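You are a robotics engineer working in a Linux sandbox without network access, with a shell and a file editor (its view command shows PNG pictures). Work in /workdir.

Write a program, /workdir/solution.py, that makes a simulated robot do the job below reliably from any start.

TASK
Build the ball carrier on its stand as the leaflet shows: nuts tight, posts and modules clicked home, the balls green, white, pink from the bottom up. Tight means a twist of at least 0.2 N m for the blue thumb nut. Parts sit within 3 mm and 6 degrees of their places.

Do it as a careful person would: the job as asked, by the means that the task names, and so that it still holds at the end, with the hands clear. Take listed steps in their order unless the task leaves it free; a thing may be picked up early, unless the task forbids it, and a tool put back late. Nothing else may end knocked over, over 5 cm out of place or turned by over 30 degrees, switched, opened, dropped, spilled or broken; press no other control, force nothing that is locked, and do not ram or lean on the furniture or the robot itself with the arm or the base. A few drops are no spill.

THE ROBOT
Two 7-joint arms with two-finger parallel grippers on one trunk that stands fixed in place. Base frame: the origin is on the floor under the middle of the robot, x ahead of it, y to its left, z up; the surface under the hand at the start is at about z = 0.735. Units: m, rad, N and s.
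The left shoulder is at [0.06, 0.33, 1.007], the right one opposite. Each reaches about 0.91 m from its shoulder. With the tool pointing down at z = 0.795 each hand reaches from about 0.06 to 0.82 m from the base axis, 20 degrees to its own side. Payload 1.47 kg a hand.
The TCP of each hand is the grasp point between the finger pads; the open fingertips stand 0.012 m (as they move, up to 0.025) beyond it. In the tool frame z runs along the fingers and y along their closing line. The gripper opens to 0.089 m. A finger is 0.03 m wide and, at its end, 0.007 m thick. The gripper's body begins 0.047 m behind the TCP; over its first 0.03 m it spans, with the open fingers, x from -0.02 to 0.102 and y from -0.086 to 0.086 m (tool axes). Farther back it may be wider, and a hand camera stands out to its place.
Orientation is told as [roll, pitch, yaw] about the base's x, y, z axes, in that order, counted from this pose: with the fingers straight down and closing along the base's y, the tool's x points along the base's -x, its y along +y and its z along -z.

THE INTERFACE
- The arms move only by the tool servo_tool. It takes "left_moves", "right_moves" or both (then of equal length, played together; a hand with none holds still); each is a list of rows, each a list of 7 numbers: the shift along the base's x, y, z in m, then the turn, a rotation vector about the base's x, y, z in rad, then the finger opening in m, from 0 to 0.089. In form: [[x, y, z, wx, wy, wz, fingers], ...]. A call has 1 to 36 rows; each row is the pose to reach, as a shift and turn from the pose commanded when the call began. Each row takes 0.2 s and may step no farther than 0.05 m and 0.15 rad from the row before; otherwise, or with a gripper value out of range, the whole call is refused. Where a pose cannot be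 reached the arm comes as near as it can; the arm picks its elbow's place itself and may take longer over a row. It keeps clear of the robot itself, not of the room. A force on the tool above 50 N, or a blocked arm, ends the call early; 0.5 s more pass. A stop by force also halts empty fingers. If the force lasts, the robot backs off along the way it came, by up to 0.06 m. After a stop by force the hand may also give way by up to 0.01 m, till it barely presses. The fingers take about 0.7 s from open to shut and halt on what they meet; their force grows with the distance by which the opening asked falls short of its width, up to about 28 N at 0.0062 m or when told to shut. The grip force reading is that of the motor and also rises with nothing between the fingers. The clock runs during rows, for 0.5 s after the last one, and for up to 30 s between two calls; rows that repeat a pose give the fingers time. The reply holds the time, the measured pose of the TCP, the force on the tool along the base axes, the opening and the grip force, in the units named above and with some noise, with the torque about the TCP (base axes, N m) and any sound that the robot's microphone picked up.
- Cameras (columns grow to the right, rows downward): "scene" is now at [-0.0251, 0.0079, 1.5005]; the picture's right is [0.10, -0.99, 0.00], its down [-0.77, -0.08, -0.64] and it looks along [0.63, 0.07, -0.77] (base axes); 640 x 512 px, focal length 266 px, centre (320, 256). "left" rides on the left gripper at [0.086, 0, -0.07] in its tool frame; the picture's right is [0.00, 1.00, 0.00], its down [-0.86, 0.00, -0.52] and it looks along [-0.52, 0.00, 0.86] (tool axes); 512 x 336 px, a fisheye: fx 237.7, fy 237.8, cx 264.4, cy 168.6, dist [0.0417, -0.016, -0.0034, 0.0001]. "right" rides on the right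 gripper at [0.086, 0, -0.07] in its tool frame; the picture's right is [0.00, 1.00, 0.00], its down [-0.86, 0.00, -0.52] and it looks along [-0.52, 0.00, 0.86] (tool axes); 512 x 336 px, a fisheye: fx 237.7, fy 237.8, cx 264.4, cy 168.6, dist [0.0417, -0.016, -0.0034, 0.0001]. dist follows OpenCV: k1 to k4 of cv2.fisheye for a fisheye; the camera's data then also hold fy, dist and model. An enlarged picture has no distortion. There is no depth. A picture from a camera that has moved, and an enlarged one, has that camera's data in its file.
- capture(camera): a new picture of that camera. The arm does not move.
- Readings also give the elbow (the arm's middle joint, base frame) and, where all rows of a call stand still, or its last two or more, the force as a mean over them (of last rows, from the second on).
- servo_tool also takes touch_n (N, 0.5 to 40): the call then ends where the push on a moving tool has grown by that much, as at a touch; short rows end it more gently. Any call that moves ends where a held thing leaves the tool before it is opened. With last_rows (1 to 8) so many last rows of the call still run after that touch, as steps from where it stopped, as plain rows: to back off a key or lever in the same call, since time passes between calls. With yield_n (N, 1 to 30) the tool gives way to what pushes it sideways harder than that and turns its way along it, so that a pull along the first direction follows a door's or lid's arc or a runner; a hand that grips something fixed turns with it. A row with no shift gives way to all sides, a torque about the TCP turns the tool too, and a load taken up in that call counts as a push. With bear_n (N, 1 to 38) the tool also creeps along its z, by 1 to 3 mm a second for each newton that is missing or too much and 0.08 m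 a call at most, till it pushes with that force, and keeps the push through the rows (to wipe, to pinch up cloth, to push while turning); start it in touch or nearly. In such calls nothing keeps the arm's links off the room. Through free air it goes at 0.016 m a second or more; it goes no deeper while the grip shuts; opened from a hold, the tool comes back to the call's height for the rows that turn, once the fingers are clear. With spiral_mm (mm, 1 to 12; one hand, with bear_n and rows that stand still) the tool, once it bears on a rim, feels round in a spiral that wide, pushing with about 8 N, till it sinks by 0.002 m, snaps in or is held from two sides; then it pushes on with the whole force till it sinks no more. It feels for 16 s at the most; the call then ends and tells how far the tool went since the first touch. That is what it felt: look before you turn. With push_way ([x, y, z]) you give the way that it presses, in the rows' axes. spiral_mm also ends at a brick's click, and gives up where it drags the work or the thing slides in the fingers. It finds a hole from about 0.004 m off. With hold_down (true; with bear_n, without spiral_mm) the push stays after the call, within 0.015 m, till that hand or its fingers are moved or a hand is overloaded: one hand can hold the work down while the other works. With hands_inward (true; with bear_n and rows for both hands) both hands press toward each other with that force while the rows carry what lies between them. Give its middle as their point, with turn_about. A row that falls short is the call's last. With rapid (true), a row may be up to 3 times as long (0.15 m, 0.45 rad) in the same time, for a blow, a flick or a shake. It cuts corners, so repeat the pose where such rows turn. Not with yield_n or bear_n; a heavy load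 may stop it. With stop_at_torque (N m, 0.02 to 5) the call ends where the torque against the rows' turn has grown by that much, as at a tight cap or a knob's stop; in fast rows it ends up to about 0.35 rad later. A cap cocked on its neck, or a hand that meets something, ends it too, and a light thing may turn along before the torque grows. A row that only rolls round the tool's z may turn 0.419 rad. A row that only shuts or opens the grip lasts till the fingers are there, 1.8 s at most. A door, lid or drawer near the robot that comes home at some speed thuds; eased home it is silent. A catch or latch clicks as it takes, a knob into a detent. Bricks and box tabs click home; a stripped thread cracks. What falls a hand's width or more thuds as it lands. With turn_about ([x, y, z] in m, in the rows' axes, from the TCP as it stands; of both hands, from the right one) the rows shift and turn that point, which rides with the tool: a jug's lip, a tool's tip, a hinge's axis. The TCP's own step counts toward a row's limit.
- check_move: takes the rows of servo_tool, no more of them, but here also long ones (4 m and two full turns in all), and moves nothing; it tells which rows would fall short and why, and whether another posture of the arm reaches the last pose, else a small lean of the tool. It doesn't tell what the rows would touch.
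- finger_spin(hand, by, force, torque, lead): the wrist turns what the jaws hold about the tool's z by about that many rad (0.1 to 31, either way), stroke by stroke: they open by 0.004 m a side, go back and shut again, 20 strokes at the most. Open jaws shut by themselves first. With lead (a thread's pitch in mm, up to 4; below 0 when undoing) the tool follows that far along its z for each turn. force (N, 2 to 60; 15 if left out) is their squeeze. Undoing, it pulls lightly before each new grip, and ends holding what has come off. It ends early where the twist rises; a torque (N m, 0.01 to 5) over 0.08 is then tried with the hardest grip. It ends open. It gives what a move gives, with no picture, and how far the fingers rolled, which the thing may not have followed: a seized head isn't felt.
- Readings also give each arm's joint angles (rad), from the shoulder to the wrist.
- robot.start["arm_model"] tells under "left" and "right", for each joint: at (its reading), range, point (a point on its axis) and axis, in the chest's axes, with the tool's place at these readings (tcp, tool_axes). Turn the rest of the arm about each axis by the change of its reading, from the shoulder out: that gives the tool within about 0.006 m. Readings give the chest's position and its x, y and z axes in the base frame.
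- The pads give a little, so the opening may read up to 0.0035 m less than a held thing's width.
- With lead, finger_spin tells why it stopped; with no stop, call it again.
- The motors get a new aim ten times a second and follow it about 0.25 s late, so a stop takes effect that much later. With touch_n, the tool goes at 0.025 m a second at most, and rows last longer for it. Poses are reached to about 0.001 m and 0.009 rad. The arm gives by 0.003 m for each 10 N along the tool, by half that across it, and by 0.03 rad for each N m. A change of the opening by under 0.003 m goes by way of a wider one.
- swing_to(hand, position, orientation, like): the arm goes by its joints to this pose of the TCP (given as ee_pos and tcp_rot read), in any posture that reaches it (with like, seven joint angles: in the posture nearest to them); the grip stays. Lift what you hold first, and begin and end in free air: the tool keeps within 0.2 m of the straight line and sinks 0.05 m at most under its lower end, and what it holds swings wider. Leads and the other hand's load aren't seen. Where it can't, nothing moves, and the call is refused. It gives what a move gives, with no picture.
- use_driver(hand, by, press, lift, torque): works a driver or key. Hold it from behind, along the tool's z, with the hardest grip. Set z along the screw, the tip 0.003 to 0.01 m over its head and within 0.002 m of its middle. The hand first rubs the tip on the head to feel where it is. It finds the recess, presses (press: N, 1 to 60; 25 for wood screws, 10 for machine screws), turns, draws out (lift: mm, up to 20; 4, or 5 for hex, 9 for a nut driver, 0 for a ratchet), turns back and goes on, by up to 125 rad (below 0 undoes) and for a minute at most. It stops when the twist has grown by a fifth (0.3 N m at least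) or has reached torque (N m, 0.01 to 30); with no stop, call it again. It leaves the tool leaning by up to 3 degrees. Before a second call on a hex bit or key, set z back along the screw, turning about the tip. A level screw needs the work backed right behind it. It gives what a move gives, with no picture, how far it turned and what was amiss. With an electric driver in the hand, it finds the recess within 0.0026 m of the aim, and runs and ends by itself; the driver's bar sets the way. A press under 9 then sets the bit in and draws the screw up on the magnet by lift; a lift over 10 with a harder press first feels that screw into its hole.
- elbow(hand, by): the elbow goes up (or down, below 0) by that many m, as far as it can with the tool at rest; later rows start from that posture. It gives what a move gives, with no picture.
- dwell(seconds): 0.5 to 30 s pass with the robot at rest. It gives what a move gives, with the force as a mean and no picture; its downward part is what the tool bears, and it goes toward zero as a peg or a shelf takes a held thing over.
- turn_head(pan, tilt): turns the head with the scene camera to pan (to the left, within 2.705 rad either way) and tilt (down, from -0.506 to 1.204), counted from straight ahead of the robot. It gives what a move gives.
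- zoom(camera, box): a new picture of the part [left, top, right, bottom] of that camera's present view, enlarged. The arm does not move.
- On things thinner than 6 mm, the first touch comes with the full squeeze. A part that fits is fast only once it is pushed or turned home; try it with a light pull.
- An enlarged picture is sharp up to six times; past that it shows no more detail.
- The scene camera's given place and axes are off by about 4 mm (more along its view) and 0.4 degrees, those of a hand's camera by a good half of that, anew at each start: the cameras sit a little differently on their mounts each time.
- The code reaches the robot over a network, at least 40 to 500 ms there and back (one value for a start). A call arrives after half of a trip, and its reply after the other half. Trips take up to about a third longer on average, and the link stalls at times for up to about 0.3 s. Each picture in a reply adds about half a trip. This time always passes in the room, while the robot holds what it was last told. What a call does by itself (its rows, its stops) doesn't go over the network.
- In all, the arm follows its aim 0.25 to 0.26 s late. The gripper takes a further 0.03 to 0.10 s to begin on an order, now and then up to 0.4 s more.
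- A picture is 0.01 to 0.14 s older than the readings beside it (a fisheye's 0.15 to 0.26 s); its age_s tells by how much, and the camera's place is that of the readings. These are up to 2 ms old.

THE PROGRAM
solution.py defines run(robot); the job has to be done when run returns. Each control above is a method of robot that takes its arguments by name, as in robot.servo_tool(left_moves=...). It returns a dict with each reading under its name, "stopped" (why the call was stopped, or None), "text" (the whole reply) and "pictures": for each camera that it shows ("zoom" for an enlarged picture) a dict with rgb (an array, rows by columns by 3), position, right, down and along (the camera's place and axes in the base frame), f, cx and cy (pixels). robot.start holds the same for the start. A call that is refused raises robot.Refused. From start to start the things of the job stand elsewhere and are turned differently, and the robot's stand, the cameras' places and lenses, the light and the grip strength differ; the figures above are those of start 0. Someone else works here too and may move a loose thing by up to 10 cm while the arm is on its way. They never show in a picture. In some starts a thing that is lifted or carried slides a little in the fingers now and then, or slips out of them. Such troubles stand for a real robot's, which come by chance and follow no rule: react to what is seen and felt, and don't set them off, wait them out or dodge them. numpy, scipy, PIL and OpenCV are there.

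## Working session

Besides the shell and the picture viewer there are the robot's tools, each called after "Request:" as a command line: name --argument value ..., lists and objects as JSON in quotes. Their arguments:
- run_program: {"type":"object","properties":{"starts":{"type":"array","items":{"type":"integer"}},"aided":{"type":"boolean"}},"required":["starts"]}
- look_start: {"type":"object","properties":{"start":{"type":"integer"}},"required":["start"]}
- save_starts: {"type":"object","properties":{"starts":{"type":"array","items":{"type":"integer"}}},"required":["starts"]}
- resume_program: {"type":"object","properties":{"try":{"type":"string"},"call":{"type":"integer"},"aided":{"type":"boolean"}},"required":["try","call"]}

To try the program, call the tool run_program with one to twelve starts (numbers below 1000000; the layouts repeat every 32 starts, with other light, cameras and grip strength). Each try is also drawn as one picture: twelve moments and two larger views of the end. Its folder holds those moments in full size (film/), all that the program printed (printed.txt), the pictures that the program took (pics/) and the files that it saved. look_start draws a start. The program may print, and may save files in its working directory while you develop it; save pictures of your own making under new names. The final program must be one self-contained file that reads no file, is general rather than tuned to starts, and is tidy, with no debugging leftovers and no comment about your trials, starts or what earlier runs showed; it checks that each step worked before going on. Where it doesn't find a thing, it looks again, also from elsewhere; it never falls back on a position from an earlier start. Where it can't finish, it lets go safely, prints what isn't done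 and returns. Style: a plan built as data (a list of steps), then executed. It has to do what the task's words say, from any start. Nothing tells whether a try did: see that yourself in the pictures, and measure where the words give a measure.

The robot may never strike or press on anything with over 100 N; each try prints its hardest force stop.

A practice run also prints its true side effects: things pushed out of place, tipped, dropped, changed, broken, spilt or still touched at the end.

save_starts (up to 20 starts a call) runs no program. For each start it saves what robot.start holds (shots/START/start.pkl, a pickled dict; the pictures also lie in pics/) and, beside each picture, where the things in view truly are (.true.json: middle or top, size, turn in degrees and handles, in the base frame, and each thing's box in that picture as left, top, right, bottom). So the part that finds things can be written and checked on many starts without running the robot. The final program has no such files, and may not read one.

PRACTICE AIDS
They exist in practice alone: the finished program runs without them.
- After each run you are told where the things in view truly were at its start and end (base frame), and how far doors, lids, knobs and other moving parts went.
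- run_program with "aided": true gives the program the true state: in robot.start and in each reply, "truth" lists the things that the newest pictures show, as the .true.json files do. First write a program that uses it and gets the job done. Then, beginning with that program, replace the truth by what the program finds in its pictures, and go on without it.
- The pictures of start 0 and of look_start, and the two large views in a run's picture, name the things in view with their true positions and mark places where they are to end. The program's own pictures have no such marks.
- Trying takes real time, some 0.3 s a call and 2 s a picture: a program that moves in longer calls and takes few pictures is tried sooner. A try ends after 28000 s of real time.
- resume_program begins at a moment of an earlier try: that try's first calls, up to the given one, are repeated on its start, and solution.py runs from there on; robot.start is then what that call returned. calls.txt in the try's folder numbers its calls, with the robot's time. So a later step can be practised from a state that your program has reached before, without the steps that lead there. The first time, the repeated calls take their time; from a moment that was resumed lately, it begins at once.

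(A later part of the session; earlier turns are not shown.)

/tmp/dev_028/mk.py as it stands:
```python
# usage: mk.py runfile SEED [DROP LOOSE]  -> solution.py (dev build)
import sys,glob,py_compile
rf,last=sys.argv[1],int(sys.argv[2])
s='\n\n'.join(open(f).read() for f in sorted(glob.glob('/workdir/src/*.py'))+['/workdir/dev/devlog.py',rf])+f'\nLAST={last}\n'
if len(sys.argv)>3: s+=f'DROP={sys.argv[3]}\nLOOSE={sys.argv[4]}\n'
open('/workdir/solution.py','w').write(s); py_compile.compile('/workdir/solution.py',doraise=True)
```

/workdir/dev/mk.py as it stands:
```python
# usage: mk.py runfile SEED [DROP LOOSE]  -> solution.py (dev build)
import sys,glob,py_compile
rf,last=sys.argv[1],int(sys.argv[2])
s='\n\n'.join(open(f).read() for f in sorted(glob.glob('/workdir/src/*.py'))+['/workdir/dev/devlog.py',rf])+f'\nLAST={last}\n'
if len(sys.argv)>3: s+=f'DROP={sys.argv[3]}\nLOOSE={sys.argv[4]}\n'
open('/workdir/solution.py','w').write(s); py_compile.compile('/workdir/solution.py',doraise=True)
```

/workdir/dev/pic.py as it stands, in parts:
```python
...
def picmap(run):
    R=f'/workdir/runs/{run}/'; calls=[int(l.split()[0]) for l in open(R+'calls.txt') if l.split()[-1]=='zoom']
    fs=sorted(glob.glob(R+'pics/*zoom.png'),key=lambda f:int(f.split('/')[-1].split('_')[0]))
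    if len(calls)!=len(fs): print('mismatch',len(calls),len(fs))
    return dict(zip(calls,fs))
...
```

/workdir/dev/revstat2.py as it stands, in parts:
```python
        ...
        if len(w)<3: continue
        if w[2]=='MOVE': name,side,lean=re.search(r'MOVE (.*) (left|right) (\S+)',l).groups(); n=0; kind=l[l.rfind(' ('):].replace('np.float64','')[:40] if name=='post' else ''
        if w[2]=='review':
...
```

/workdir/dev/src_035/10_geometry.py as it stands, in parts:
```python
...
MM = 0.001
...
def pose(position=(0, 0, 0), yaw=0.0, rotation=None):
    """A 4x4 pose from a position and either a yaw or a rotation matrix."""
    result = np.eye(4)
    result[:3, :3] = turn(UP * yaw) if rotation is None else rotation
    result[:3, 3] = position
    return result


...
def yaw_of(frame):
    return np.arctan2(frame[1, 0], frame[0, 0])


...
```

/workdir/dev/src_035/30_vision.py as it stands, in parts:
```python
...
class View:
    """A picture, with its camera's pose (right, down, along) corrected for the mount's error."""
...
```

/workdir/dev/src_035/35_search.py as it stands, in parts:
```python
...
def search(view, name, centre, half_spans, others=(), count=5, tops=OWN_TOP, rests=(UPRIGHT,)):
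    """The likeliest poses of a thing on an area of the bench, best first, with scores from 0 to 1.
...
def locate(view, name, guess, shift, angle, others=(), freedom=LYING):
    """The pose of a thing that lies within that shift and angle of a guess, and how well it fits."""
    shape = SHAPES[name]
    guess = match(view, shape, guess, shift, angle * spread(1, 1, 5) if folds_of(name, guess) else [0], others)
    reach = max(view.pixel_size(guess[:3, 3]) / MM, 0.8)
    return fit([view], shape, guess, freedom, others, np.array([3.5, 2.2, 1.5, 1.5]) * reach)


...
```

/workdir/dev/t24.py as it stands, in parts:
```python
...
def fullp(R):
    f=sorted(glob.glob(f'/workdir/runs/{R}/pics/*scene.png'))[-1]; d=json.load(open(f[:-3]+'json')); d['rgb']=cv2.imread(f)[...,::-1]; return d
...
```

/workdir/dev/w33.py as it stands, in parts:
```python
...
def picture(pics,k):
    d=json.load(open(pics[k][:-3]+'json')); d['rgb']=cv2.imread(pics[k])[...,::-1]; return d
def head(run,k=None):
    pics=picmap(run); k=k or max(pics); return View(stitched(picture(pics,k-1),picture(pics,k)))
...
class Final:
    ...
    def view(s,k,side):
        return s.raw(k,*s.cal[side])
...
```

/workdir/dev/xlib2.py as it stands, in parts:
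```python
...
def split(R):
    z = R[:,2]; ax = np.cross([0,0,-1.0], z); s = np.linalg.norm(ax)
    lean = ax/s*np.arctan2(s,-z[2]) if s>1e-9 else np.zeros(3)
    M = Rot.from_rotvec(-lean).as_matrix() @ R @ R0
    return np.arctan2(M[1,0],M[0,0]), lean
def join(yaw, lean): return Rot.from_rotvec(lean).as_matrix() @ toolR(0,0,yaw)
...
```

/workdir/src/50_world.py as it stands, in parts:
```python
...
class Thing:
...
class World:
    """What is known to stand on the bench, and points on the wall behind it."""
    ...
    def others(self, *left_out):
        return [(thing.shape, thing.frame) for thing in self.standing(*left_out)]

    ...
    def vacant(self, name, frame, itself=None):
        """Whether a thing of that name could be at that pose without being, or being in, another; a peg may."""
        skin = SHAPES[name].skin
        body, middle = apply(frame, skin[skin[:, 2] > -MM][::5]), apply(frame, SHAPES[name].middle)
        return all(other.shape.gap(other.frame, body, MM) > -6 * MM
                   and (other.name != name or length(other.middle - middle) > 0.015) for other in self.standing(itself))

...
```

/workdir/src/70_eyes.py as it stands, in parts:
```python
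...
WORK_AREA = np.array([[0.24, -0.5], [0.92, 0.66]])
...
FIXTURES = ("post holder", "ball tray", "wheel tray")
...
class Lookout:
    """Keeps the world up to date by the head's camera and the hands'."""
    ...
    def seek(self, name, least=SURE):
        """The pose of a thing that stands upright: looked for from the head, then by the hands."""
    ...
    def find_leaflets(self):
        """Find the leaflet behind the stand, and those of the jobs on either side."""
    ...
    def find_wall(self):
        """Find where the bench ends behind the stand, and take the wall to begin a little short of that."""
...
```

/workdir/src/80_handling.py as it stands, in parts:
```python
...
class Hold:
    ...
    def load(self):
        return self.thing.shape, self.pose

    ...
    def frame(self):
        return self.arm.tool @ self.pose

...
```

```bash
cd /workdir; cat /tmp/t8b.txt | cut -c1-300; grep -E "MOVE|DRAG|DROP|TROUBLE|found|ODD|dragged" runs/036_start35/log.txt | sed 's/np.float64//g' | cut -c1-170 | tail; python - <<'E'
import pickle,numpy as np
for n,f,s in pickle.load(open('/workdir/runs/036_start35/world00.pkl','rb')):
    if n in('leaflet','stand'): print(n,(f[:3,3]*1e3).round(),np.degrees(np.arctan2(f[1,0],f[0,0])).round(1))
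E
python dev/mk.py dev/r1.py 14 0.05 0
```

```text
8 <wheelset l0/0.0 to 384,219> <deck l0/0.1 to 324,639> <nut l0/0.0 to 424,-20> <purple frame l0/0.0 to 384,59> 35s
9 <nut l0/0.0 to 371,-200> <teal frame l0/0.3 to 351,119> 32s
11 <battery l0/0.0 to 422,-129> <receiver r0/0.2 to 422,-309> post:r10/2.8 green :r0/1.7 white :r0/1.7 pink b:r0/1.7 39s
13 <receiver r0/0.0 to 391,130> <purple frame l0/0.0 to 351,-189> <pink ball l0/0.0 to 391,50> <headlamp r0/0.4 to 475,-69> post:r10/1.7 green :r0/2.4 white :r0/2.0 46s
14 <nut r0/0.0 to 323,49> <purple frame l0/0.0 to 443,489> motor:l0/1.6 29s
15 <wheelset l0/0.0 to 452,-161> <battery l0/0.2 to 592,-101> wheels:l0/1.7 <nut l20/3.1 to 512,18> receiv:r-10/2.5 post:r-30/8.5 [post 17s] post:r20/5.3 post:r-20/4.5 post:r10/2.4 <green ball r0/0.0 to 512,-21> <white ball r0/0.0 to 512,-21> <pink ball r19/2.2 to 512,-21> 65s
17 <wheelset l0/0.0 to 411,259> <white ball r0/0.1 to 371,39> 37s
18 motor:l0/1.6 38s
40 t88 MOVE wheelset left 0 0.00 [518.6 194.6 0.3 y32.9] to [422.5 451.1 0.3 y0.0] (0, 90, 0, 0, (0.0), (5.5))
57 t125 DRAG deck left 0.00 [425.9 -98.7 -0.0 y-92.0] [425.9 -99.0 34.5 y180.0 t180.0,-0.0] (-11.99 0.42 0.00)
62 t145 dragged (-11.99 0.42 0.00) (-10.55 -0.61 0.02) (1.00 -1.00 5.50)
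82 t211 found deck [415.4 -100.4 0.0 y-89.7] False
82 t211 MOVE battery right 0 0.00 [580.6 -76.9 -0.0 y31.9] to [302.5 191.1 -0.0 y90.0] (0, 0, 0, 0, (0.0), (10.0))
98 t266 MOVE teal frame left 0 0.48 [595.8 94.2 -0.0 y-2.1] to [322.5 531.1 -0.0 y0.0] (0, 0, 0, 0, (0.0), (5.0))
116 t308 MOVE chassis right 0 0.00 [424.3 207.1 -0.0 y-94.9] to None (0, 0, 0, 0, (0.0), (10.0))
stand [523.  61. 735.] -89.9
leaflet [673. -30. 735.] -3.5
leaflet [670. 864. 735.] -0.1
leaflet [ 634. -830.  735.] 0.0
```

Request:
run_program --starts '[62,94,35,52,36,38]'

```text
start 62: the program ran to its end; ended at 2568 s after 898 calls; force stops 0; side effects: none; picture: runs/037_start62/film.png
truly, at the start (base frame, m): cart chassis middle [0.543, 0.136, 0.758], turned -84.0 degrees; wheelset middle [0.653, 0.426, 0.763], turned -96.0 degrees; wheelset middle [0.707, 0.283, 0.767], turned 159.0 degrees; cart deck middle [0.583, -0.161, 0.743], turned -93.0 degrees; teal rack frame middle [0.441, 0.082, 0.74], turned -166.0 degrees; purple rack frame middle [0.526, 0.375, 0.74], turned -4.0 degrees; green cargo ball middle [0.529, -0.408, 0.761], turned -54.0 degrees; white cargo ball middle [0.773, 0.057, 0.761], turned -105.0 degrees; pink cargo ball middle [0.742, -0.411, 0.761], turned 3.0 degrees; rack cross middle [0.748, 0.155, 0.747], turned -105.0 degrees; blue thumb nut middle [0.473, -0.217, 0.742], turned 84.0 degrees; blue thumb nut middle [0.504, -0.036, 0.742], turned 107.0 degrees; drive motor middle [0.874, -0.268, 0.752], turned -169.0 degrees; battery block middle [0.487, -0.154, 0.75], turned 100.0 degrees; receiver block middle [0.431, -0.279, 0.746], turned -1.0 degrees; headlamp middle [0.767, -0.113, 0.75], turned 101.0 degrees
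truly, at the end (base frame, m): cart chassis middle [0.673, 0.016, 0.78], turned -90.0 degrees; wheelset middle [0.674, 0.12, 0.773], turned -90.0 degrees; wheelset middle [0.675, -0.1, 0.773], turned 90.0 degrees; cart deck middle [0.673, 0.011, 0.789], turned -89.0 degrees; teal rack frame middle [0.673, 0.031, 0.866], turned 91.0 degrees; purple rack frame middle [0.673, 0.03, 0.948], turned 91.0 degrees; green cargo ball middle [0.672, 0.028, 0.817], turned 83.0 degrees; white cargo ball middle [0.674, 0.033, 0.869], turned 23.0 degrees; pink cargo ball middle [0.673, 0.023, 0.92], turned 131.0 degrees; rack cross middle [0.673, 0.03, 0.965], turned 91.0 degrees; blue thumb nut middle [0.674, -0.06, 0.798], turned -90.0 degrees; blue thumb nut middle [0.673, 0.08, 0.798], turned -106.0 degrees; drive motor middle [0.688, -0.099, 0.808], turned -89.0 degrees; battery block middle [0.673, -0.027, 0.806], turned -89.0 degrees; receiver block middle [0.673, -0.027, 0.826], turned 90.0 degrees; headlamp middle [0.672, 0.131, 0.806], turned -90.0 degrees
test drop wheelset; Trying again, because test drop.
Trying again, because the nut did not come tight.
Trying again, because the headlamp did not go home.
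test drop post; Trying again, because test drop.
Trying again, because stopped in row 4 (left hand): the held thing left the tool; the commanded pose is now the measured one.
all done
calls 898 real 2968 clicks 8 unheard 0

start 94: the program ran to its end; ended at 5033 s after 1344 calls; force stops 4, the hardest at 64 N; side effects: none; picture: runs/037_start94/film.png
truly, at the start (base frame, m): cart chassis middle [0.543, 0.136, 0.758], turned -84.0 degrees; wheelset middle [0.653, 0.426, 0.763], turned -96.0 degrees; wheelset middle [0.707, 0.283, 0.767], turned 159.0 degrees; cart deck middle [0.583, -0.161, 0.743], turned -93.0 degrees; teal rack frame middle [0.441, 0.082, 0.74], turned -166.0 degrees; purple rack frame middle [0.526, 0.375, 0.74], turned -4.0 degrees; green cargo ball middle [0.529, -0.408, 0.761], turned -54.0 degrees; white cargo ball middle [0.773, 0.057, 0.761], turned -105.0 degrees; pink cargo ball middle [0.742, -0.411, 0.761], turned 3.0 degrees; rack cross middle [0.748, 0.155, 0.747], turned -105.0 degrees; blue thumb nut middle [0.473, -0.217, 0.742], turned 84.0 degrees; blue thumb nut middle [0.504, -0.036, 0.742], turned 107.0 degrees; drive motor middle [0.874, -0.268, 0.752], turned -169.0 degrees; battery block middle [0.487, -0.154, 0.75], turned 100.0 degrees; receiver block middle [0.431, -0.279, 0.746], turned -1.0 degrees; headlamp middle [0.767, -0.113, 0.75], turned 101.0 degrees
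truly, at the end (base frame, m): cart chassis middle [0.673, 0.016, 0.78], turned -89.0 degrees; wheelset middle [0.676, -0.1, 0.773], turned -89.0 degrees; wheelset middle [0.672, 0.12, 0.773], turned 91.0 degrees; cart deck middle [0.673, 0.009, 0.789], turned -89.0 degrees; teal rack frame middle [0.441, 0.082, 0.74], turned -166.0 degrees; purple rack frame middle [0.526, 0.375, 0.74], turned -4.0 degrees; green cargo ball middle [0.529, -0.408, 0.761], turned -54.0 degrees; white cargo ball middle [0.452, 0.003, 0.761], turned -179.0 degrees; pink cargo ball middle [0.742, -0.411, 0.761], turned 3.0 degrees; rack cross middle [0.475, 0.482, 0.747], turned 90.0 degrees; blue thumb nut middle [0.674, -0.06, 0.798], turned 140.0 degrees; blue thumb nut middle [0.672, 0.08, 0.798], turned -96.0 degrees; drive motor middle [0.688, -0.101, 0.808], turned -90.0 degrees; battery block middle [0.674, -0.029, 0.806], turned -89.0 degrees; receiver block middle [0.674, -0.029, 0.826], turned 91.0 degrees; headlamp middle [0.671, 0.129, 0.806], turned -88.0 degrees
Trying again, because the headlamp lies otherwise than was planned for.
Trying again, because the headlamp is not where it was.
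test drop post; Trying again, because test drop.
test drop post; Trying again, because test drop.
test drop post; Trying again, because test drop.
Trying again, because stopped in row 17 (right hand): the force on the tool passed its limit at 58 N (the readings are from after the stop); the commanded pose is now the measured one.
Trying again, because stopped in row 14 (right hand): the force on the tool changed by as much as was asked; the commanded pose now lies on the row's line, as far along as the tool got.
Trying again, because stopped in row 2 (right hand): the force on the tool changed by as much as was asked; the commanded pose now lies on the row's line, as far along as the tool got.
Trying again, because stopped in row 7 (right hand): the force on the tool changed by as much as was asked; the commanded pose now lies on the row's line, as far along as the tool got.
Trying again, because stopped in row 20 (right hand): the force on the tool changed by as much as was asked; the commanded pose now lies on the row's line, as far along as the tool got.
Trying again, because no hand can bring the post.
Trying again, because stopped in row 11 (right hand): the force on the tool passed its limit at 64 N (the readings are from after the stop); the commanded pose is now the measured one.
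Trying again, because stopped in row 20 (right hand): the force on the tool changed by as much as was asked; the commanded pose now lies on the row's line, as far along as the tool got.
Trying again, because no hand can bring the post.
Trying again, because stopped in row 2 (right hand): the force on the tool changed by as much as was asked; the commanded pose now lies on the row's line, as far along as the tool got.
Trying again, because stopped in row 20 (right hand): the force on the tool changed by as much as was asked; the commanded pose now lies on the row's line, as far along as the tool got.
Trying again, because no hand can bring the post.
Trying again, because stopped in row 10 (right hand): the force on the tool changed by as much as was asked; the commanded pose now lies on the row's line, as far along as the tool got.
stopped at 13 stopped in row 13 (right hand): the force on the tool changed by as much as was asked; the commanded pose now lies on the row's line, as far along as the tool got
calls 1344 real 4604 clicks 7 unheard 0

start 35: the program ran to its end; ended at 1655 s after 601 calls; force stops 0; side effects: none; picture: runs/037_start35/film.png
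truly, at the start (base frame, m): cart chassis middle [0.426, 0.212, 0.758], turned -95.0 degrees; wheelset middle [0.548, 0.484, 0.763], turned -76.0 degrees; wheelset middle [0.521, 0.194, 0.763], turned 33.0 degrees; cart deck middle [0.428, -0.1, 0.743], turned -92.0 degrees; teal rack frame middle [0.598, 0.093, 0.74], turned 88.0 degrees; purple rack frame middle [0.33, 0.271, 0.74], turned -89.0 degrees; green cargo ball middle [0.429, -0.291, 0.761], turned 163.0 degrees; white cargo ball middle [0.308, -0.121, 0.761], turned -18.0 degrees; pink cargo ball middle [0.347, -0.349, 0.761], turned -17.0 degrees; rack cross middle [0.332, 0.409, 0.747], turned 171.0 degrees; blue thumb nut middle [0.32, 0.122, 0.742], turned 67.0 degrees; blue thumb nut middle [0.34, 0.068, 0.742], turned -45.0 degrees; drive motor middle [0.763, -0.319, 0.752], turned 67.0 degrees; battery block middle [0.583, -0.078, 0.75], turned 32.0 degrees; receiver block middle [0.339, -0.201, 0.746], turned -70.0 degrees; headlamp middle [0.32, 0.013, 0.75], turned -135.0 degrees
truly, at the end (base frame, m): cart chassis middle [0.523, 0.066, 0.78], turned -89.0 degrees; wheelset middle [0.522, 0.17, 0.773], turned 91.0 degrees; wheelset middle [0.525, -0.05, 0.773], turned 90.0 degrees; cart deck middle [0.523, 0.06, 0.789], turned -89.0 degrees; teal rack frame middle [0.522, 0.08, 0.866], turned 91.0 degrees; purple rack frame middle [0.523, 0.08, 0.948], turned -180.0 degrees; green cargo ball middle [0.528, 0.08, 0.817], turned -77.0 degrees; white cargo ball middle [0.521, 0.08, 0.868], turned 158.0 degrees; pink cargo ball middle [0.53, 0.08, 0.919], turned -52.0 degrees; rack cross middle [0.523, 0.08, 0.965], turned -89.0 degrees; blue thumb nut middle [0.524, -0.01, 0.798],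 turned 118.0 degrees; blue thumb nut middle [0.522, 0.13, 0.798], turned 83.0 degrees; drive motor middle [0.538, -0.05, 0.808], turned -90.0 degrees; battery block middle [0.524, 0.022, 0.806], turned 90.0 degrees; receiver block middle [0.524, 0.022, 0.826], turned 91.0 degrees; headlamp middle [0.522, 0.18, 0.806], turned -90.0 degrees
test drop wheelset; Trying again, because test drop.
Trying again, because stopped in row 15 (left hand): the held thing left the tool; the commanded pose is now the measured one.
all done
calls 601 real 1803 clicks 8 unheard 0

start 52: the program ran to its end; ended at 1753 s after 673 calls; force stops 0; side effects: none; picture: runs/037_start52/film.png
truly, at the start (base frame, m): cart chassis middle [0.527, 0.205, 0.758], turned -92.0 degrees; wheelset middle [0.711, 0.385, 0.765], turned 135.0 degrees; wheelset middle [0.73, 0.041, 0.763], turned -30.0 degrees; cart deck middle [0.52, -0.124, 0.743], turned -86.0 degrees; teal rack frame middle [0.421, 0.11, 0.74], turned 167.0 degrees; purple rack frame middle [0.434, 0.239, 0.74], turned -85.0 degrees; green cargo ball middle [0.557, -0.423, 0.761], turned -92.0 degrees; white cargo ball middle [0.527, -0.355, 0.761], turned -144.0 degrees; pink cargo ball middle [0.409, -0.282, 0.761], turned 150.0 degrees; rack cross middle [0.48, 0.407, 0.747], turned -25.0 degrees; blue thumb nut middle [0.38, -0.078, 0.742], turned 168.0 degrees; blue thumb nut middle [0.745, -0.132, 0.742], turned -10.0 degrees; drive motor middle [0.894, -0.303, 0.752], turned -149.0 degrees; battery block middle [0.515, -0.309, 0.75], turned 120.0 degrees; receiver block middle [0.416, -0.182, 0.746], turned 51.0 degrees; headlamp middle [0.491, -0.382, 0.75], turned -70.0 degrees
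truly, at the end (base frame, m): cart chassis middle [0.623, 0.017, 0.78], turned -89.0 degrees; wheelset middle [0.625, -0.1, 0.773], turned 91.0 degrees; wheelset middle [0.621, 0.121, 0.773], turned -90.0 degrees; cart deck middle [0.623, 0.011, 0.789], turned -89.0 degrees; teal rack frame middle [0.622, 0.031, 0.866], turned -179.0 degrees; purple rack frame middle [0.623, 0.03, 0.948], turned -89.0 degrees; green cargo ball middle [0.625, 0.028, 0.817], turned 28.0 degrees; white cargo ball middle [0.62, 0.031, 0.869], turned 6.0 degrees; pink cargo ball middle [0.63, 0.031, 0.92], turned -91.0 degrees; rack cross middle [0.623, 0.03, 0.965], turned 1.0 degrees; blue thumb nut middle [0.622, 0.081, 0.798], turned 146.0 degrees; blue thumb nut middle [0.624, -0.059, 0.798], turned 85.0 degrees; drive motor middle [0.638, -0.099, 0.808], turned -90.0 degrees; battery block middle [0.623, -0.027, 0.806], turned -89.0 degrees; receiver block middle [0.623, -0.027, 0.826], turned 91.0 degrees; headlamp middle [0.621, 0.131, 0.806], turned -89.0 degrees
Trying again, because the deck did not go home.
Trying again, because the motor lies otherwise than was planned for.
Trying again, because stopped in row 8 (left hand): the held thing left the tool; the commanded pose is now the measured one.
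all done
calls 673 real 2015 clicks 8 unheard 0

start 36: the program ran to its end; ended at 2174 s after 890 calls; force stops 0; side effects: none; picture: runs/037_start36/film.png
truly, at the start (base frame, m): cart chassis middle [0.54, 0.443, 0.758], turned 92.0 degrees; wheelset middle [0.739, 0.5, 0.763], turned 34.0 degrees; wheelset middle [0.713, 0.268, 0.763], turned 107.0 degrees; cart deck middle [0.524, 0.045, 0.743], turned -90.0 degrees; teal rack frame middle [0.409, 0.144, 0.74], turned -22.0 degrees; purple rack frame middle [0.452, 0.347, 0.74], turned -97.0 degrees; green cargo ball middle [0.49, -0.233, 0.761], turned -159.0 degrees; white cargo ball middle [0.868, -0.125, 0.761], turned 115.0 degrees; pink cargo ball middle [0.766, 0.002, 0.761], turned 86.0 degrees; rack cross middle [0.437, 0.484, 0.747], turned -39.0 degrees; blue thumb nut middle [0.691, 0.165, 0.742], turned -149.0 degrees; blue thumb nut middle [0.36, 0.349, 0.742], turned -160.0 degrees; drive motor middle [0.778, -0.258, 0.752], turned 82.0 degrees; battery block middle [0.431, -0.015, 0.75], turned -115.0 degrees; receiver block middle [0.738, -0.047, 0.746], turned -180.0 degrees; headlamp middle [0.416, -0.086, 0.75], turned -114.0 degrees
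truly, at the end (base frame, m): cart chassis middle [0.623, 0.166, 0.78], turned -89.0 degrees; wheelset middle [0.621, 0.27, 0.773], turned 91.0 degrees; wheelset middle [0.624, 0.051, 0.773], turned 91.0 degrees; cart deck middle [0.623, 0.161, 0.789], turned -89.0 degrees; teal rack frame middle [0.623, 0.181, 0.867], turned -90.0 degrees; purple rack frame middle [0.623, 0.18, 0.948], turned -90.0 degrees; green cargo ball middle [0.619, 0.18, 0.817], turned 140.0 degrees; white cargo ball middle [0.624, 0.182, 0.869], turned -16.0 degrees; pink cargo ball middle [0.616, 0.181, 0.92], turned -42.0 degrees; rack cross middle [0.623, 0.181, 0.965], turned 0.0 degrees; blue thumb nut middle [0.622, 0.23, 0.798], turned 97.0 degrees; blue thumb nut middle [0.624, 0.09, 0.798], turned 33.0 degrees; drive motor middle [0.638, 0.051, 0.808], turned -90.0 degrees; battery block middle [0.624, 0.123, 0.806], turned 91.0 degrees; receiver block middle [0.624, 0.123, 0.826], turned 90.0 degrees; headlamp middle [0.622, 0.281, 0.806], turned -88.0 degrees
Trying again, because the nut lies otherwise than was planned for.
Trying again, because the motor did not go home.
test drop battery; Trying again, because test drop.
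test drop post; Trying again, because test drop.
test drop post; Trying again, because test drop.
Trying again, because the jaws did not close on the teal frame.
test drop white ball; Trying again, because test drop.
all done
calls 890 real 2501 clicks 8 unheard 0

start 38: the program ran to its end; ended at 395 s after 224 calls; force stops 0; side effects: none; picture: runs/037_start38/film.png
truly, at the start (base frame, m): cart chassis middle [0.587, 0.254, 0.758], turned -86.0 degrees; wheelset middle [0.775, 0.379, 0.765], turned -22.0 degrees; wheelset middle [0.737, 0.24, 0.763], turned -78.0 degrees; cart deck middle [0.576, -0.099, 0.743], turned -90.0 degrees; teal rack frame middle [0.467, 0.113, 0.74], turned -66.0 degrees; purple rack frame middle [0.459, 0.239, 0.74], turned -22.0 degrees; green cargo ball middle [0.804, -0.196, 0.761], turned 59.0 degrees; white cargo ball middle [0.581, -0.396, 0.761], turned 80.0 degrees; pink cargo ball middle [0.748, -0.108, 0.761], turned -59.0 degrees; rack cross middle [0.456, -0.019, 0.747], turned -20.0 degrees; blue thumb nut middle [0.427, 0.316, 0.742], turned -77.0 degrees; blue thumb nut middle [0.448, -0.242, 0.742], turned -145.0 degrees; drive motor middle [0.484, -0.325, 0.752], turned 42.0 degrees; battery block middle [0.572, -0.275, 0.75], turned 143.0 degrees; receiver block middle [0.477, -0.151, 0.746], turned -82.0 degrees; headlamp middle [0.739, 0.004, 0.75], turned -58.0 degrees
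truly, at the end (base frame, m): cart chassis middle [0.587, 0.254, 0.758], turned -86.0 degrees; wheelset middle [0.775, 0.379, 0.765], turned -22.0 degrees; wheelset middle [0.737, 0.24, 0.763], turned -78.0 degrees; cart deck middle [0.576, -0.099, 0.743], turned -90.0 degrees; teal rack frame middle [0.467, 0.113, 0.74], turned -66.0 degrees; purple rack frame middle [0.459, 0.239, 0.74], turned -22.0 degrees; green cargo ball middle [0.804, -0.196, 0.761], turned 59.0 degrees; white cargo ball middle [0.581, -0.396, 0.761], turned 80.0 degrees; pink cargo ball middle [0.748, -0.108, 0.761], turned -59.0 degrees; rack cross middle [0.456, -0.019, 0.747], turned -20.0 degrees; blue thumb nut middle [0.427, 0.316, 0.742], turned -77.0 degrees; blue thumb nut middle [0.448, -0.242, 0.742], turned -145.0 degrees; drive motor middle [0.484, -0.325, 0.752], turned 42.0 degrees; battery block middle [0.572, -0.275, 0.75], turned 143.0 degrees; receiver block middle [0.477, -0.151, 0.746], turned -82.0 degrees; headlamp middle [0.739, 0.004, 0.75], turned -58.0 degrees
Trying again, because the wheel tray is nowhere to be seen.
Trying again, because the wheel tray is nowhere to be seen.
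Trying again, because the wheel tray is nowhere to be seen.
Trying again, because the wheel tray is nowhere to be seen.
Trying again, because the wheel tray is nowhere to be seen.
Trying again, because the wheel tray is nowhere to be seen.
Trying again, because the wheel tray is nowhere to be seen.
Trying again, because the wheel tray is nowhere to be seen.
stopped at -1 the wheel tray is nowhere to be seen
calls 224 real 440 clicks 0 unheard 0
```

```bash
cd /workdir; cat > dev/t34.py <<'E'
exec(open('/workdir/dev/w33.py').read())
R='037_start38'; pics=picmap(R); ks=sorted(pics); print(ks[:8])
class L(Lookout):
    def __init__(s): s.world=World(); s.mount=np.eye(4); s.lens=picture(pics,ks[0]); s.view=head(R,ks[2])
l=L(); w=l.world
w.things.append(Thing('stand',l.seek('stand'),'fixed')); l.find_leaflets(); l.find_wall()
for t in w.things: print(t.name,(t.frame[:3,3]/MM).round(),np.degrees(yaw_of(t.frame)).round(1))
print('wall',w.wall[:,0].min(),w.wall[:,0].max())
for name in FIXTURES:
    found=search(l.view,name,WORK_AREA.mean(0),np.ptp(WORK_AREA,axis=0)/2,w.others())
    print(name,[((f[:3,3]/MM).round().tolist(),round(np.degrees(yaw_of(f))),round(s,2),w.vacant(name,f)) for f,s in found])
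    if name!='wheel tray': w.things.append(Thing(name,found[0][0],'fixed'))
cv2.imwrite('/tmp/m.png',cv2.resize(l.view.picture['rgb'][...,::-1],None,fx=0.9,fy=0.9))
E
python dev/t34.py; sed -n '/def vacant/,/^    def [a-z]*(self.*/p' src/50_world.py | head -30; cat src/35_search.py | sed -n 1,110p
```

```text
[7, 8, 11, 13, 15, 17, 19, 24]
    def vacant(self, name, frame, itself=None):
        """Whether a thing of that name could be at that pose without being, or being in, another; a peg may."""
        skin = SHAPES[name].skin
        body, middle = apply(frame, skin[skin[:, 2] > -MM][::5]), apply(frame, SHAPES[name].middle)
        return all(other.shape.gap(other.frame, body, MM) > -6 * MM
                   and (other.name != name or length(other.middle - middle) > 0.015) for other in self.standing(itself))

    def built(self, step):
def stitched(left, right):
    """One picture from two overlapping enlargements of the same view."""
    offset = left["cx"] - right["cx"]
    height, width = left["rgb"].shape[:2]
    rgb = cv2.warpAffine(right["rgb"].astype(np.float32), np.float32([[1, 0, offset], [0, 1, 0]]),
                         (int(width + offset), height), flags=cv2.INTER_CUBIC)
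    overlap = slice(int(offset) + 2, width)
    rgb *= left["rgb"][:, overlap].mean() / rgb[:, overlap].mean()
    seam = int(width + offset) // 2
    rgb[:, :seam] = left["rgb"][:, :seam]
    return dict(left, rgb=np.clip(rgb, 0, 255))


def level_grid(centre, half_spans, grain):
    xs, ys = (np.arange(-int(half / grain), int(half / grain) + 1) * grain for half in half_spans)
    return centre + np.stack(np.meshgrid(xs, ys, [0.0], indexing="ij"), -1)[:, :, 0]


def square(middle, half):
    """The area round a point, as its lowest and highest x and y."""
    return np.array([np.subtract(middle[:2], half), np.add(middle[:2], half)])


def stencils(view, shape, frame, grain):
    """For each colour, where a shape shows it and where it should end, on the level of its middle."""
    patch = level_grid(apply(frame, shape.middle), [1.3 * shape.radius + 4 * grain] * 2, grain)
    rays = unit(patch - view.eye).reshape(-1, 3)
    struck = shape.struck(frame, np.broadcast_to(view.eye, rays.shape), rays).reshape(patch.shape[:2])
    insides = {colour: (struck >= 0) & (shape.solid_colours[struck] == colour)
               for colour in set(shape.solid_colours) if colour and not colour.startswith("not ")}
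    rims = {colour: (cv2.dilate(inside.astype(np.uint8), np.ones((7, 7))) > 0) & (struck < 0)
            for colour, inside in insides.items()}
    inner, outer = (max(1, sum(mask.sum() for mask in masks.values())) for masks in (insides, rims))
    return {colour: (insides[colour] / inner - 0.8 * rims[colour] / outer).astype(np.float32)
            for colour in insides}


def grain_of(shape):
    return float(np.clip(shape.radius / 14, 2 * MM, 8 * MM))


def yaw_pitch(shape):
    return np.pi / (8 if shape.radius < 0.06 else 20)


def peaks(view, name, centre, half_spans, count, rest=UPRIGHT, heeded=None):
    """Rough poses, best first and with scores, of a thing that rests on the centre's level.

    heeded tells of points which of them are to be looked at.
    """
    shape, lying = SHAPES[name], resting(name, rest)
    grain, folds = grain_of(shape), folds_of(name, lying)
    middle = apply(lying, shape.middle)
    grid = level_grid(centre + middle, half_spans, grain)
    open_to_view = view.shows(grid) & (heeded(grid) if heeded else True)
    yaws = np.arange(0, 2 * np.pi / folds, yaw_pitch(shape)) if folds else [0.0]
    fields, scores = {}, []
    for yaw in yaws:
        total = np.zeros(grid.shape[:2], np.float32)
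        for colour, stencil in stencils(view, shape, pose(centre, yaw) @ lying, grain).items():
            if colour not in fields:
                fields[colour] = view.sample(np.full(len(grid), colour), grid, 1) * open_to_view
            total += cv2.filter2D(fields[colour], -1, stencil, borderType=cv2.BORDER_CONSTANT)
        scores.append(total)
    best_yaw, scores = np.argmax(scores, 0), np.max(scores, 0)
    cells = np.argwhere((scores >= cv2.dilate(scores, np.ones((11, 11)))) & (scores > 0.12))
    return [(pose(grid[cell] - middle, yaws[best_yaw[cell]]) @ lying, float(scores[cell]))
            for cell in sorted(map(tuple, cells), key=lambda cell: -scores[cell])[:count]]


def both_ways(name, frame):
    """A pose, and the same turned end for end where that looks different."""
    ways = (0, np.pi) if folds_of(name, frame) == 1 else (0,)
    return [turned(frame, SHAPES[name].middle, UP * yaw) for yaw in ways]


def search(view, name, centre, half_spans, others=(), count=5, tops=OWN_TOP, rests=(UPRIGHT,)):
    """The likeliest poses of a thing on an area of the bench, best first, with scores from 0 to 1.

    Given the colours of bench tops, it leaves out what lies beyond their edges.
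    """
    def heeded(grid):
        return ~view.covered(grid, others) & (view.over_bench(grid - UP * shape.middle[2], tops) if tops else True)

    shape, found = SHAPES[name], []
    for rest in rests:
        for peak, score in peaks(view, name, np.array([*centre[:2], TABLE_Z]), half_spans, count, rest, heeded):
            frame, share = max((locate(view, LOOKS.get(name, name), guess, 4 * grain_of(shape), yaw_pitch(shape), others)
                                for guess in both_ways(name, peak)), key=lambda tried: tried[1])
            found.append((frame, float(np.sqrt(share * score))))
    return sorted(found, key=lambda one: -one[1])


def locate(view, name, guess, shift, angle, others=(), freedom=LYING):
    """The pose of a thing that lies within that shift and angle of a guess, and how well it fits."""
    shape = SHAPES[name]
    guess = match(view, shape, guess, shift, angle * spread(1, 1, 5) if folds_of(name, guess) else [0], others)
    reach = max(view.pixel_size(guess[:3, 3]) / MM, 0.8)
    return fit([view], shape, guess, freedom, others, np.array([3.5, 2.2, 1.5, 1.5]) * reach)


def facing(views, name, frame):
    """A part's pose; a headlamp's is turned round if its glittering lens shows on the other side."""
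    def glitter(view, frame):
        lens = apply(frame, LENS)
        rays = unit(view.eye - lens)
        seen = (SHAPES[name].struck(frame, lens + 3 * MM * rays, rays) < 0) & view.shows(lens)
        return (view.sample(np.full(len(lens), "chrome"), lens) - 0.25) @ seen

    ways = [frame, frame @ pose(yaw=np.pi)]Traceback (most recent call last):
  File "/workdir/dev/t34.py", line 5, in <module>
    l=L(); w=l.world
  File "/workdir/dev/t34.py", line 4, in __init__
    def __init__(s): s.world=World(); s.mount=np.eye(4); s.lens=picture(pics,ks[0]); s.view=head(R,ks[2])
                                                                                            ~~~~^^^^^^^^^
  File "<string>", line 8, in head
  File "<string>", line 6, in picture
KeyError: 10
```

View /tmp/m.png

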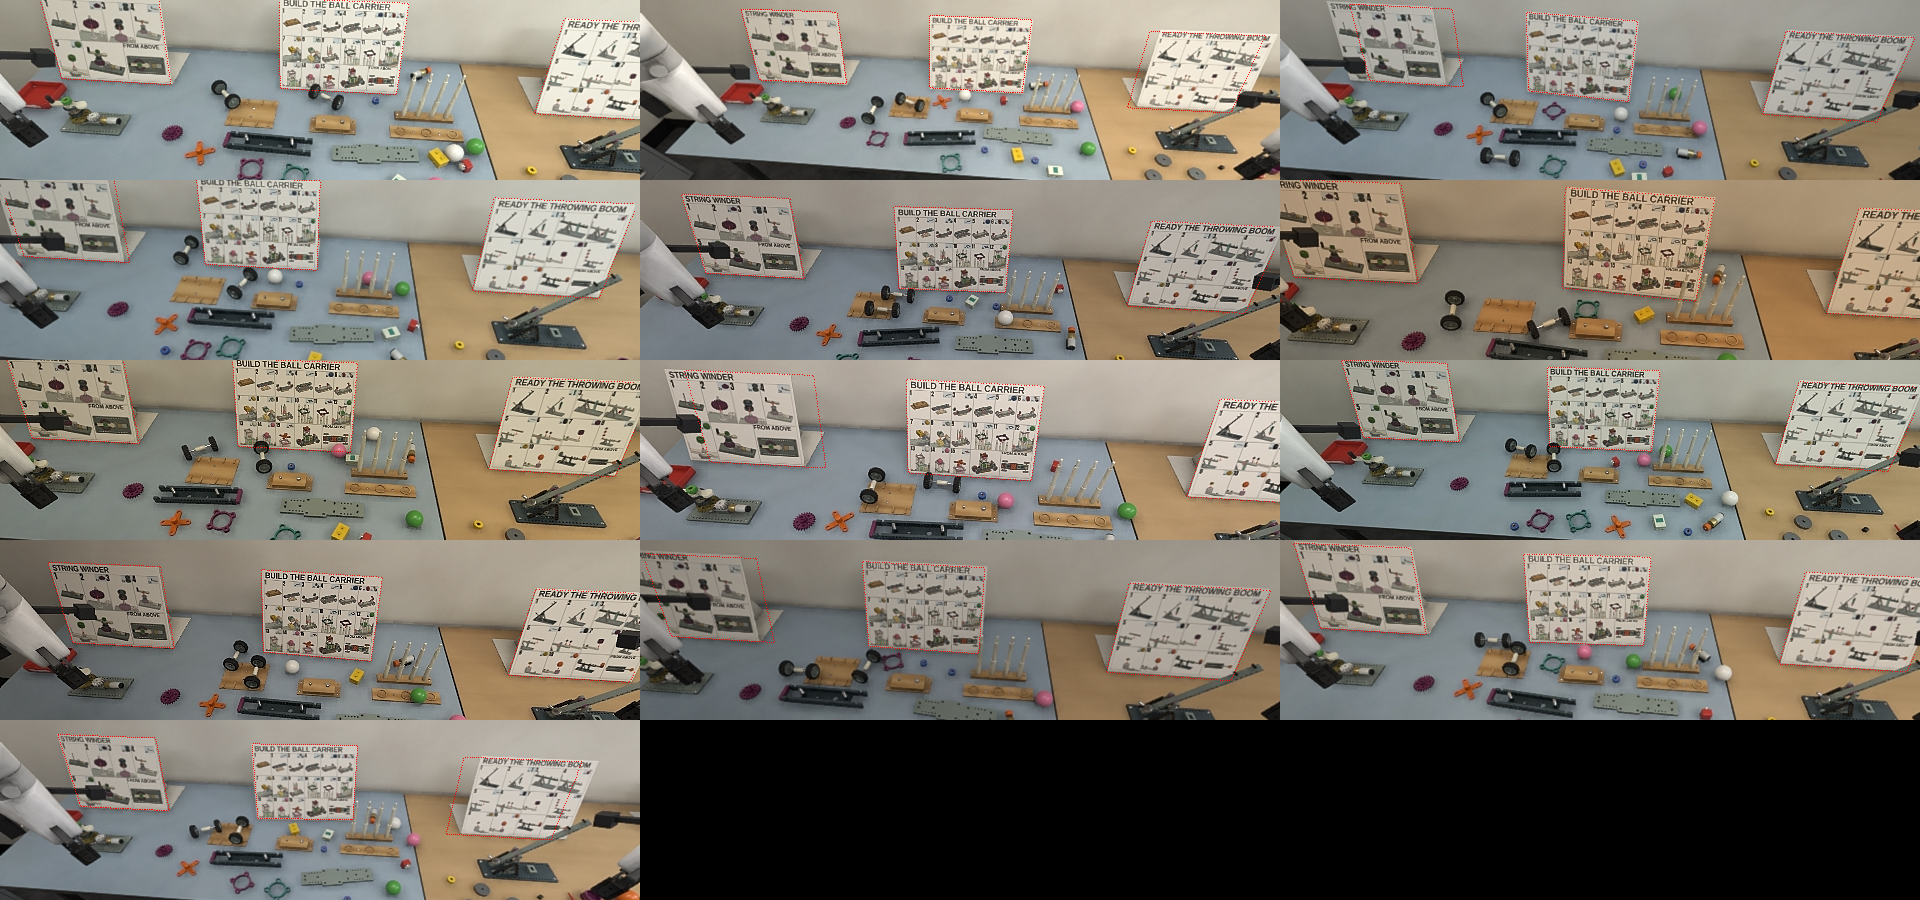

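```bash
cd /workdir; ls runs/037_start38/pics | head -12; cat dev/pic.py | head -20; head -14 dev/t24.py
```

```text
000_left.json
000_left.png
000_right.json
000_right.png
000_scene.json
000_scene.png
007_scene.json
007_scene.png
008_zoom.json
008_zoom.png
009_zoom.json
009_zoom.png
# pic.py run cols scale call...  -> /tmp/m.png
import sys,glob,cv2,numpy as np
def picmap(run):
    R=f'/workdir/runs/{run}/'; calls=[int(l.split()[0]) for l in open(R+'calls.txt') if l.split()[-1]=='zoom']
    fs=sorted(glob.glob(R+'pics/*zoom.png'),key=lambda f:int(f.split('/')[-1].split('_')[0]))
    if len(calls)!=len(fs): print('mismatch',len(calls),len(fs))
    return dict(zip(calls,fs))
if __name__=='__main__':
    cols,sc=int(sys.argv[2]),float(sys.argv[3]); ims=[]; run=sys.argv[1]
    for c in sys.argv[4:]:
        if ':' in c: run,c=c.split(':')
        i=cv2.imread(picmap(run)[int(c)]); i=(255*(i/255.)**0.8).astype(np.uint8)
        i=cv2.resize(i,None,fx=sc,fy=sc,interpolation=cv2.INTER_AREA if sc<1 else cv2.INTER_CUBIC); cv2.putText(i,c,(3,14),0,0.5,(0,255,255),1); ims.append(i)
    H=max(i.shape[0] for i in ims); W=max(i.shape[1] for i in ims); M=np.zeros((-(-len(ims)//cols)*H,cols*W,3),np.uint8)
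    for k,i in enumerate(ims): M[k//cols*H:k//cols*H+i.shape[0],k%cols*W:k%cols*W+i.shape[1]]=i
    cv2.imwrite('/tmp/m.png',M)
exec(open('/workdir/dev/w33.py').read())
def fullp(R):
    f=sorted(glob.glob(f'/workdir/runs/{R}/pics/*scene.png'))[-1]; d=json.load(open(f[:-3]+'json')); d['rgb']=cv2.imread(f)[...,::-1]; return d
for R in sorted(x.split('/')[-1] for x in glob.glob('/workdir/runs/03[45]_*')):
    pics=picmap(R); hv=head(R,sorted(pics)[1]); st=search(hv,'stand',WORK_AREA.mean(0),np.ptp(WORK_AREA,axis=0)/2)[0][0]
    w=World(); w.things.append(Thing('stand',st,'fixed')); l=Lookout(None,w,None); l.view=hv; l.lens=fullp(R); l.find_leaflets(); l.find_wall()
    print(R[9:],'yaw %.1f'%np.degrees(yaw_of(st)),'  '.join('%s y%.0f'%(((t.frame-st)[:2,3]/MM).round(),np.degrees(yaw_of(t.frame))) for t in w.named('leaflet')),'wall',((w.wall[:,0].mean()-st[0,3])/MM).round(),len(w.wall))
```

```bash
cd /workdir; cat > dev/t34.py <<'E'
exec(open('/workdir/dev/t24.py').read().split('for R in')[0])
R='037_start38'; pics=picmap(R); ks=sorted(pics)
w=World(); l=Lookout(None,w,None); l.view=head(R,ks[1]); l.lens=fullp(R)
w.things.append(Thing('stand',l.seek('stand'),'fixed')); l.find_leaflets(); l.find_wall()
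for t in w.things: print(t.name,(t.frame[:3,3]/MM).round(),np.degrees(yaw_of(t.frame)).round(1))
print('wall',w.wall[:,0].min(),w.wall[:,0].max())
for name in FIXTURES:
    found=search(l.view,name,WORK_AREA.mean(0),np.ptp(WORK_AREA,axis=0)/2,w.others())
    print(name,[((f[:3,3]/MM).round().tolist(),round(np.degrees(yaw_of(f))),round(s,2),w.vacant(name,f)) for f,s in found])
    if name!='wheel tray': w.things.append(Thing(name,found[0][0],'fixed'))
cv2.imwrite('/tmp/m.png',cv2.resize(l.view.picture['rgb'][...,::-1].astype(np.uint8),None,fx=0.9,fy=0.9))
E
python dev/t34.py
```

```text
stand [666.  48. 735.] -89.7
leaflet [712.  65. 735.] 0.5
leaflet [812. 847. 735.] -0.0
leaflet [ 775. -845.  735.] -1.6
wall 1.0191609237282062 1.0315496003184874
post holder [([726.0, -250.0, 735.0], 90, 0.8, True), ([696.0, -240.0, 735.0], 96, 0.59, True), ([653.0, -268.0, 735.0], 99, 0.42, True), ([655.0, 337.0, 735.0], 90, 0.25, True), ([734.0, 371.0, 735.0], -5, 0.16, True)]
ball tray [([656.0, -251.0, 735.0], 90, 0.73, True), ([716.0, 339.0, 735.0], 57, 0.19, True)]
wheel tray [([701.0, 320.0, 735.0], 90, 0.68, False), ([854.0, -269.0, 735.0], 165, 0.22, True), ([855.0, -324.0, 735.0], 163, 0.18, True)]
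```

View /tmp/m.png

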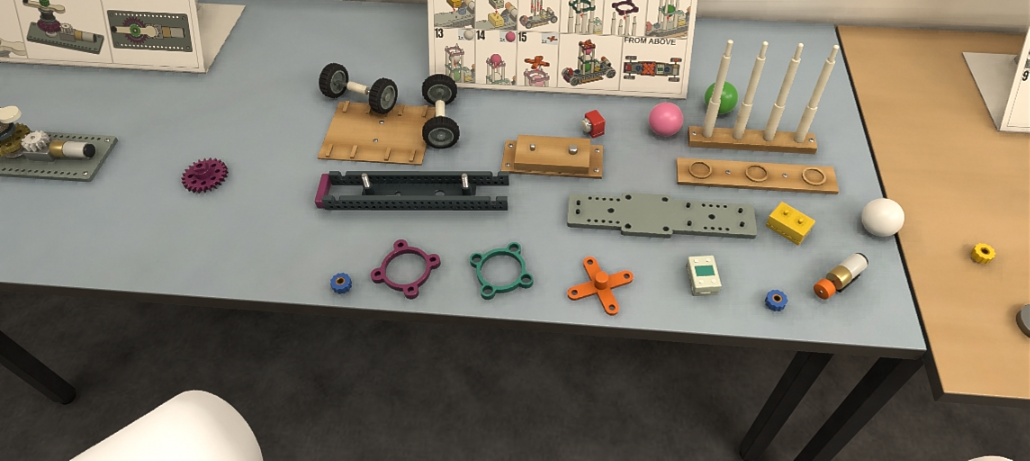

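```bash
cd /workdir; sed -n '/^def match/,/^def /p' src/30_vision.py; sed -n '/^def fit/,/^def /p' src/30_vision.py; grep -n -i "leaflet" src/20_parts.py src/30_vision.py; grep -n "paper" src/*.py | head; cat > dev/t35.py <<'E'
exec(open('/workdir/dev/t24.py').read().split('for R in')[0])
for R in sorted(x.split('/')[-1] for x in glob.glob('/workdir/runs/03[4-9]_*')):
    pics=picmap(R); hv=head(R,sorted(pics)[1]); st=search(hv,'stand',WORK_AREA.mean(0),np.ptp(WORK_AREA,axis=0)/2)[0][0]
    whole=View(fullp(R)); out=[]
    for dy in (-0.12,-0.06,0,0.06,0.12):
        f=pose(st[:3,3]+[0.145,dy,0]); f,s=locate(whole,'leaflet',f,0.04,0.08); f,s=locate(whole,'leaflet',f,0.015,0.04)
        out.append('%s y%.0f %.2f'%(((f-st)[:2,3]/MM).round(),np.degrees(yaw_of(f)),s))
    print(R[9:],' | '.join(out),flush=True)
E
timeout 500 python dev/t35.py
```

```text
def match(view, shape, guess, shift, yaws=(0.0,), others=()):
    """The best pose among level shifts and yaws round a guess."""
    grain = max(shift / 9, 1.3 * view.pixel_size(guess[:3, 3]))
    line = np.arange(-np.ceil(shift / grain), np.ceil(shift / grain) + 1) * grain
    shifts = np.stack(np.meshgrid(line, line, [0.0]), -1).reshape(-1, 3)
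    frames = [turned(guess, shape.middle, UP * yaw) for yaw in yaws]
    scores = np.array([contrast(view, shape, frame, shifts, others, grain) for frame in frames])
    row, column = np.unravel_index(scores.argmax(), scores.shape)
    return moved(frames[row], shifts[column]) if scores.max() > 0 else guess


def calibrate(views, shape, start, others=()):
def fit(views, shape, start, freedom=LYING, others=(), reaches=(3, 2, 1.2, 1.2), axes=np.eye(3), play=0.5):
    """Refine a pose against the views' edges. Gives it with the share of edges that agree within the play, in mm.

    freedom holds the spread allowed along and about the given axes.
    """
    frame, away = start, np.zeros(6)
    for reach in reaches:
        rows, offsets, weights, tolerance = [], [], [], play * MM
        for view in views:
            points, normals, colours = outline(view, shape, frame, others)
            if len(points):
                found, clear = edge_offsets(view, points, normals, colours, reach * MM)
                rows.append(np.hstack([normals @ axes, np.cross(points - frame[:3, 3], normals) @ axes]))
                offsets.append(found)
                weights.append(clear)
                tolerance = max(tolerance, view.pixel_size(frame[:3, 3]))
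        if sum(map(len, rows)) < 12:
            return start, 0.0
        rows, offsets, weights = map(np.concatenate, (rows, offsets, weights))
        step = robust_step(rows, offsets, weights, max(reach * MM / 2, tolerance), freedom, away)
        frame, away = moved(frame, axes @ step[:3], axes @ step[3:]), away + step
    return frame, float(np.mean(weights * (np.abs(offsets - rows @ step) < tolerance)))


def contrast(view, shape, frame, shifts, others, grain):
src/20_parts.py:91:    "leaflet": Shape([block("white", (76, 0, 131), (2, 420, 300), degrees=(0, 30, 0)),
src/20_parts.py:102:FOLDS = {"chassis": 1, "deck": 1, "headlamp": 1, "motor": 1, "stand": 1, "leaflet": 1,
52 [163. -69.] y0 0.32 | [163.  -9.] y0 0.43 | [163.  -9.] y0 0.43 | [163.  24.] y0 0.26 | [162.  93.] y0 0.22
158 [161. -95.] y-0 0.26 | [162. -58.] y-0 0.30 | [162.   3.] y-0 0.38 | [162. 100.] y-0 0.28 | [162. 100.] y-0 0.28
160 [135. -95.] y-4 0.28 | [139. -43.] y-4 0.34 | [146.  47.] y-4 0.48 | [146.  47.] y-4 0.48 | [153. 146.] y-4 0.29
161 [166. -82.] y0 0.24 | [165. -29.] y0 0.29 | [165.  23.] y0 0.30 | [165.  83.] y0 0.41 | [165.  83.] y0 0.41
162 [ 137. -102.] y2 0.28 | [134. -14.] y2 0.48 | [134. -14.] y2 0.47 | [133.  21.] y2 0.31 | [131.  85.] y2 0.29
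163 [147. -89.] y-3 0.39 | [147. -89.] y-3 0.39 | [152.   6.] y-3 0.26 | [156.  83.] y-3 0.21 | [156.  83.] y-3 0.20
164 [ 164. -147.] y0 0.27 | [ 164. -108.] y1 0.24 | [163.   9.] y0 0.42 | [163.   9.] y0 0.42 | [163. 110.] y-0 0.26
165 [ 143. -119.] y-0 0.25 | [144. -68.] y-1 0.29 | [145.  23.] y-1 0.48 | [145.  23.] y-1 0.48 | [145. 125.] y-0 0.25
166 [154. -85.] y1 0.27 | [154. -52.] y1 0.36 | [153.   7.] y1 0.42 | [153.   7.] y1 0.42 | [152. 107.] y1 0.28
167 [ 145. -110.] y-2 0.33 | [147. -52.] y-2 0.33 | [150.  24.] y-2 0.50 | [150.  24.] y-2 0.50 | [154. 128.] y-2 0.28
168 [163. -89.] y-1 0.33 | [164. -22.] y-1 0.42 | [164. -22.] y-1 0.42 | [165.  33.] y-1 0.31 | [166. 143.] y-1 0.27
169 [ 154. -108.] y2 0.24 | [152. -53.] y2 0.30 | [150.   1.] y2 0.46 | [150.   1.] y2 0.46 | [147. 101.] y2 0.24
170 [ 155. -124.] y3 0.26 | [150. -25.] y3 0.40 | [150. -25.] y3 0.40 | [145.  78.] y3 0.28 | [145.  78.] y3 0.28
35 [150. -93.] y-4 0.44 | [150. -93.] y-4 0.44 | [152. -57.] y-4 0.31 | [161.  76.] y-4 0.22 | [161.  76.] y-4 0.22
35 [150. -93.] y-4 0.43 | [150. -93.] y-4 0.43 | [157.   9.] y-4 0.26 | [161.  77.] y-4 0.24 | [161.  77.] y-4 0.24
36 [164. -96.] y0 0.28 | [164. -96.] y0 0.28 | [163.   7.] y0 0.43 | [163.   7.] y0 0.43 | [163.  69.] y-0 0.27
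38 [153. -86.] y-1 0.27 | [153. -52.] y-0 0.35 | [153.  11.] y-0 0.36 | [153.  11.] y-0 0.36 | [154. 106.] y-0 0.22
52 [164. -69.] y0 0.31 | [163.  -9.] y0 0.45 | [163.  -9.] y0 0.45 | [163.  29.] y0 0.29 | [163.  93.] y0 0.23
62 [160. -92.] y-0 0.26 | [160. -58.] y0 0.31 | [160.   2.] y-0 0.46 | [160.   2.] y-0 0.46 | [161. 102.] y-0 0.28
94 [ 152. -120.] y0 0.27 | [152. -67.] y0 0.30 | [152.   4.] y-0 0.40 | [152.   4.] y-0 0.40 | [152.  97.] y-0 0.24
```

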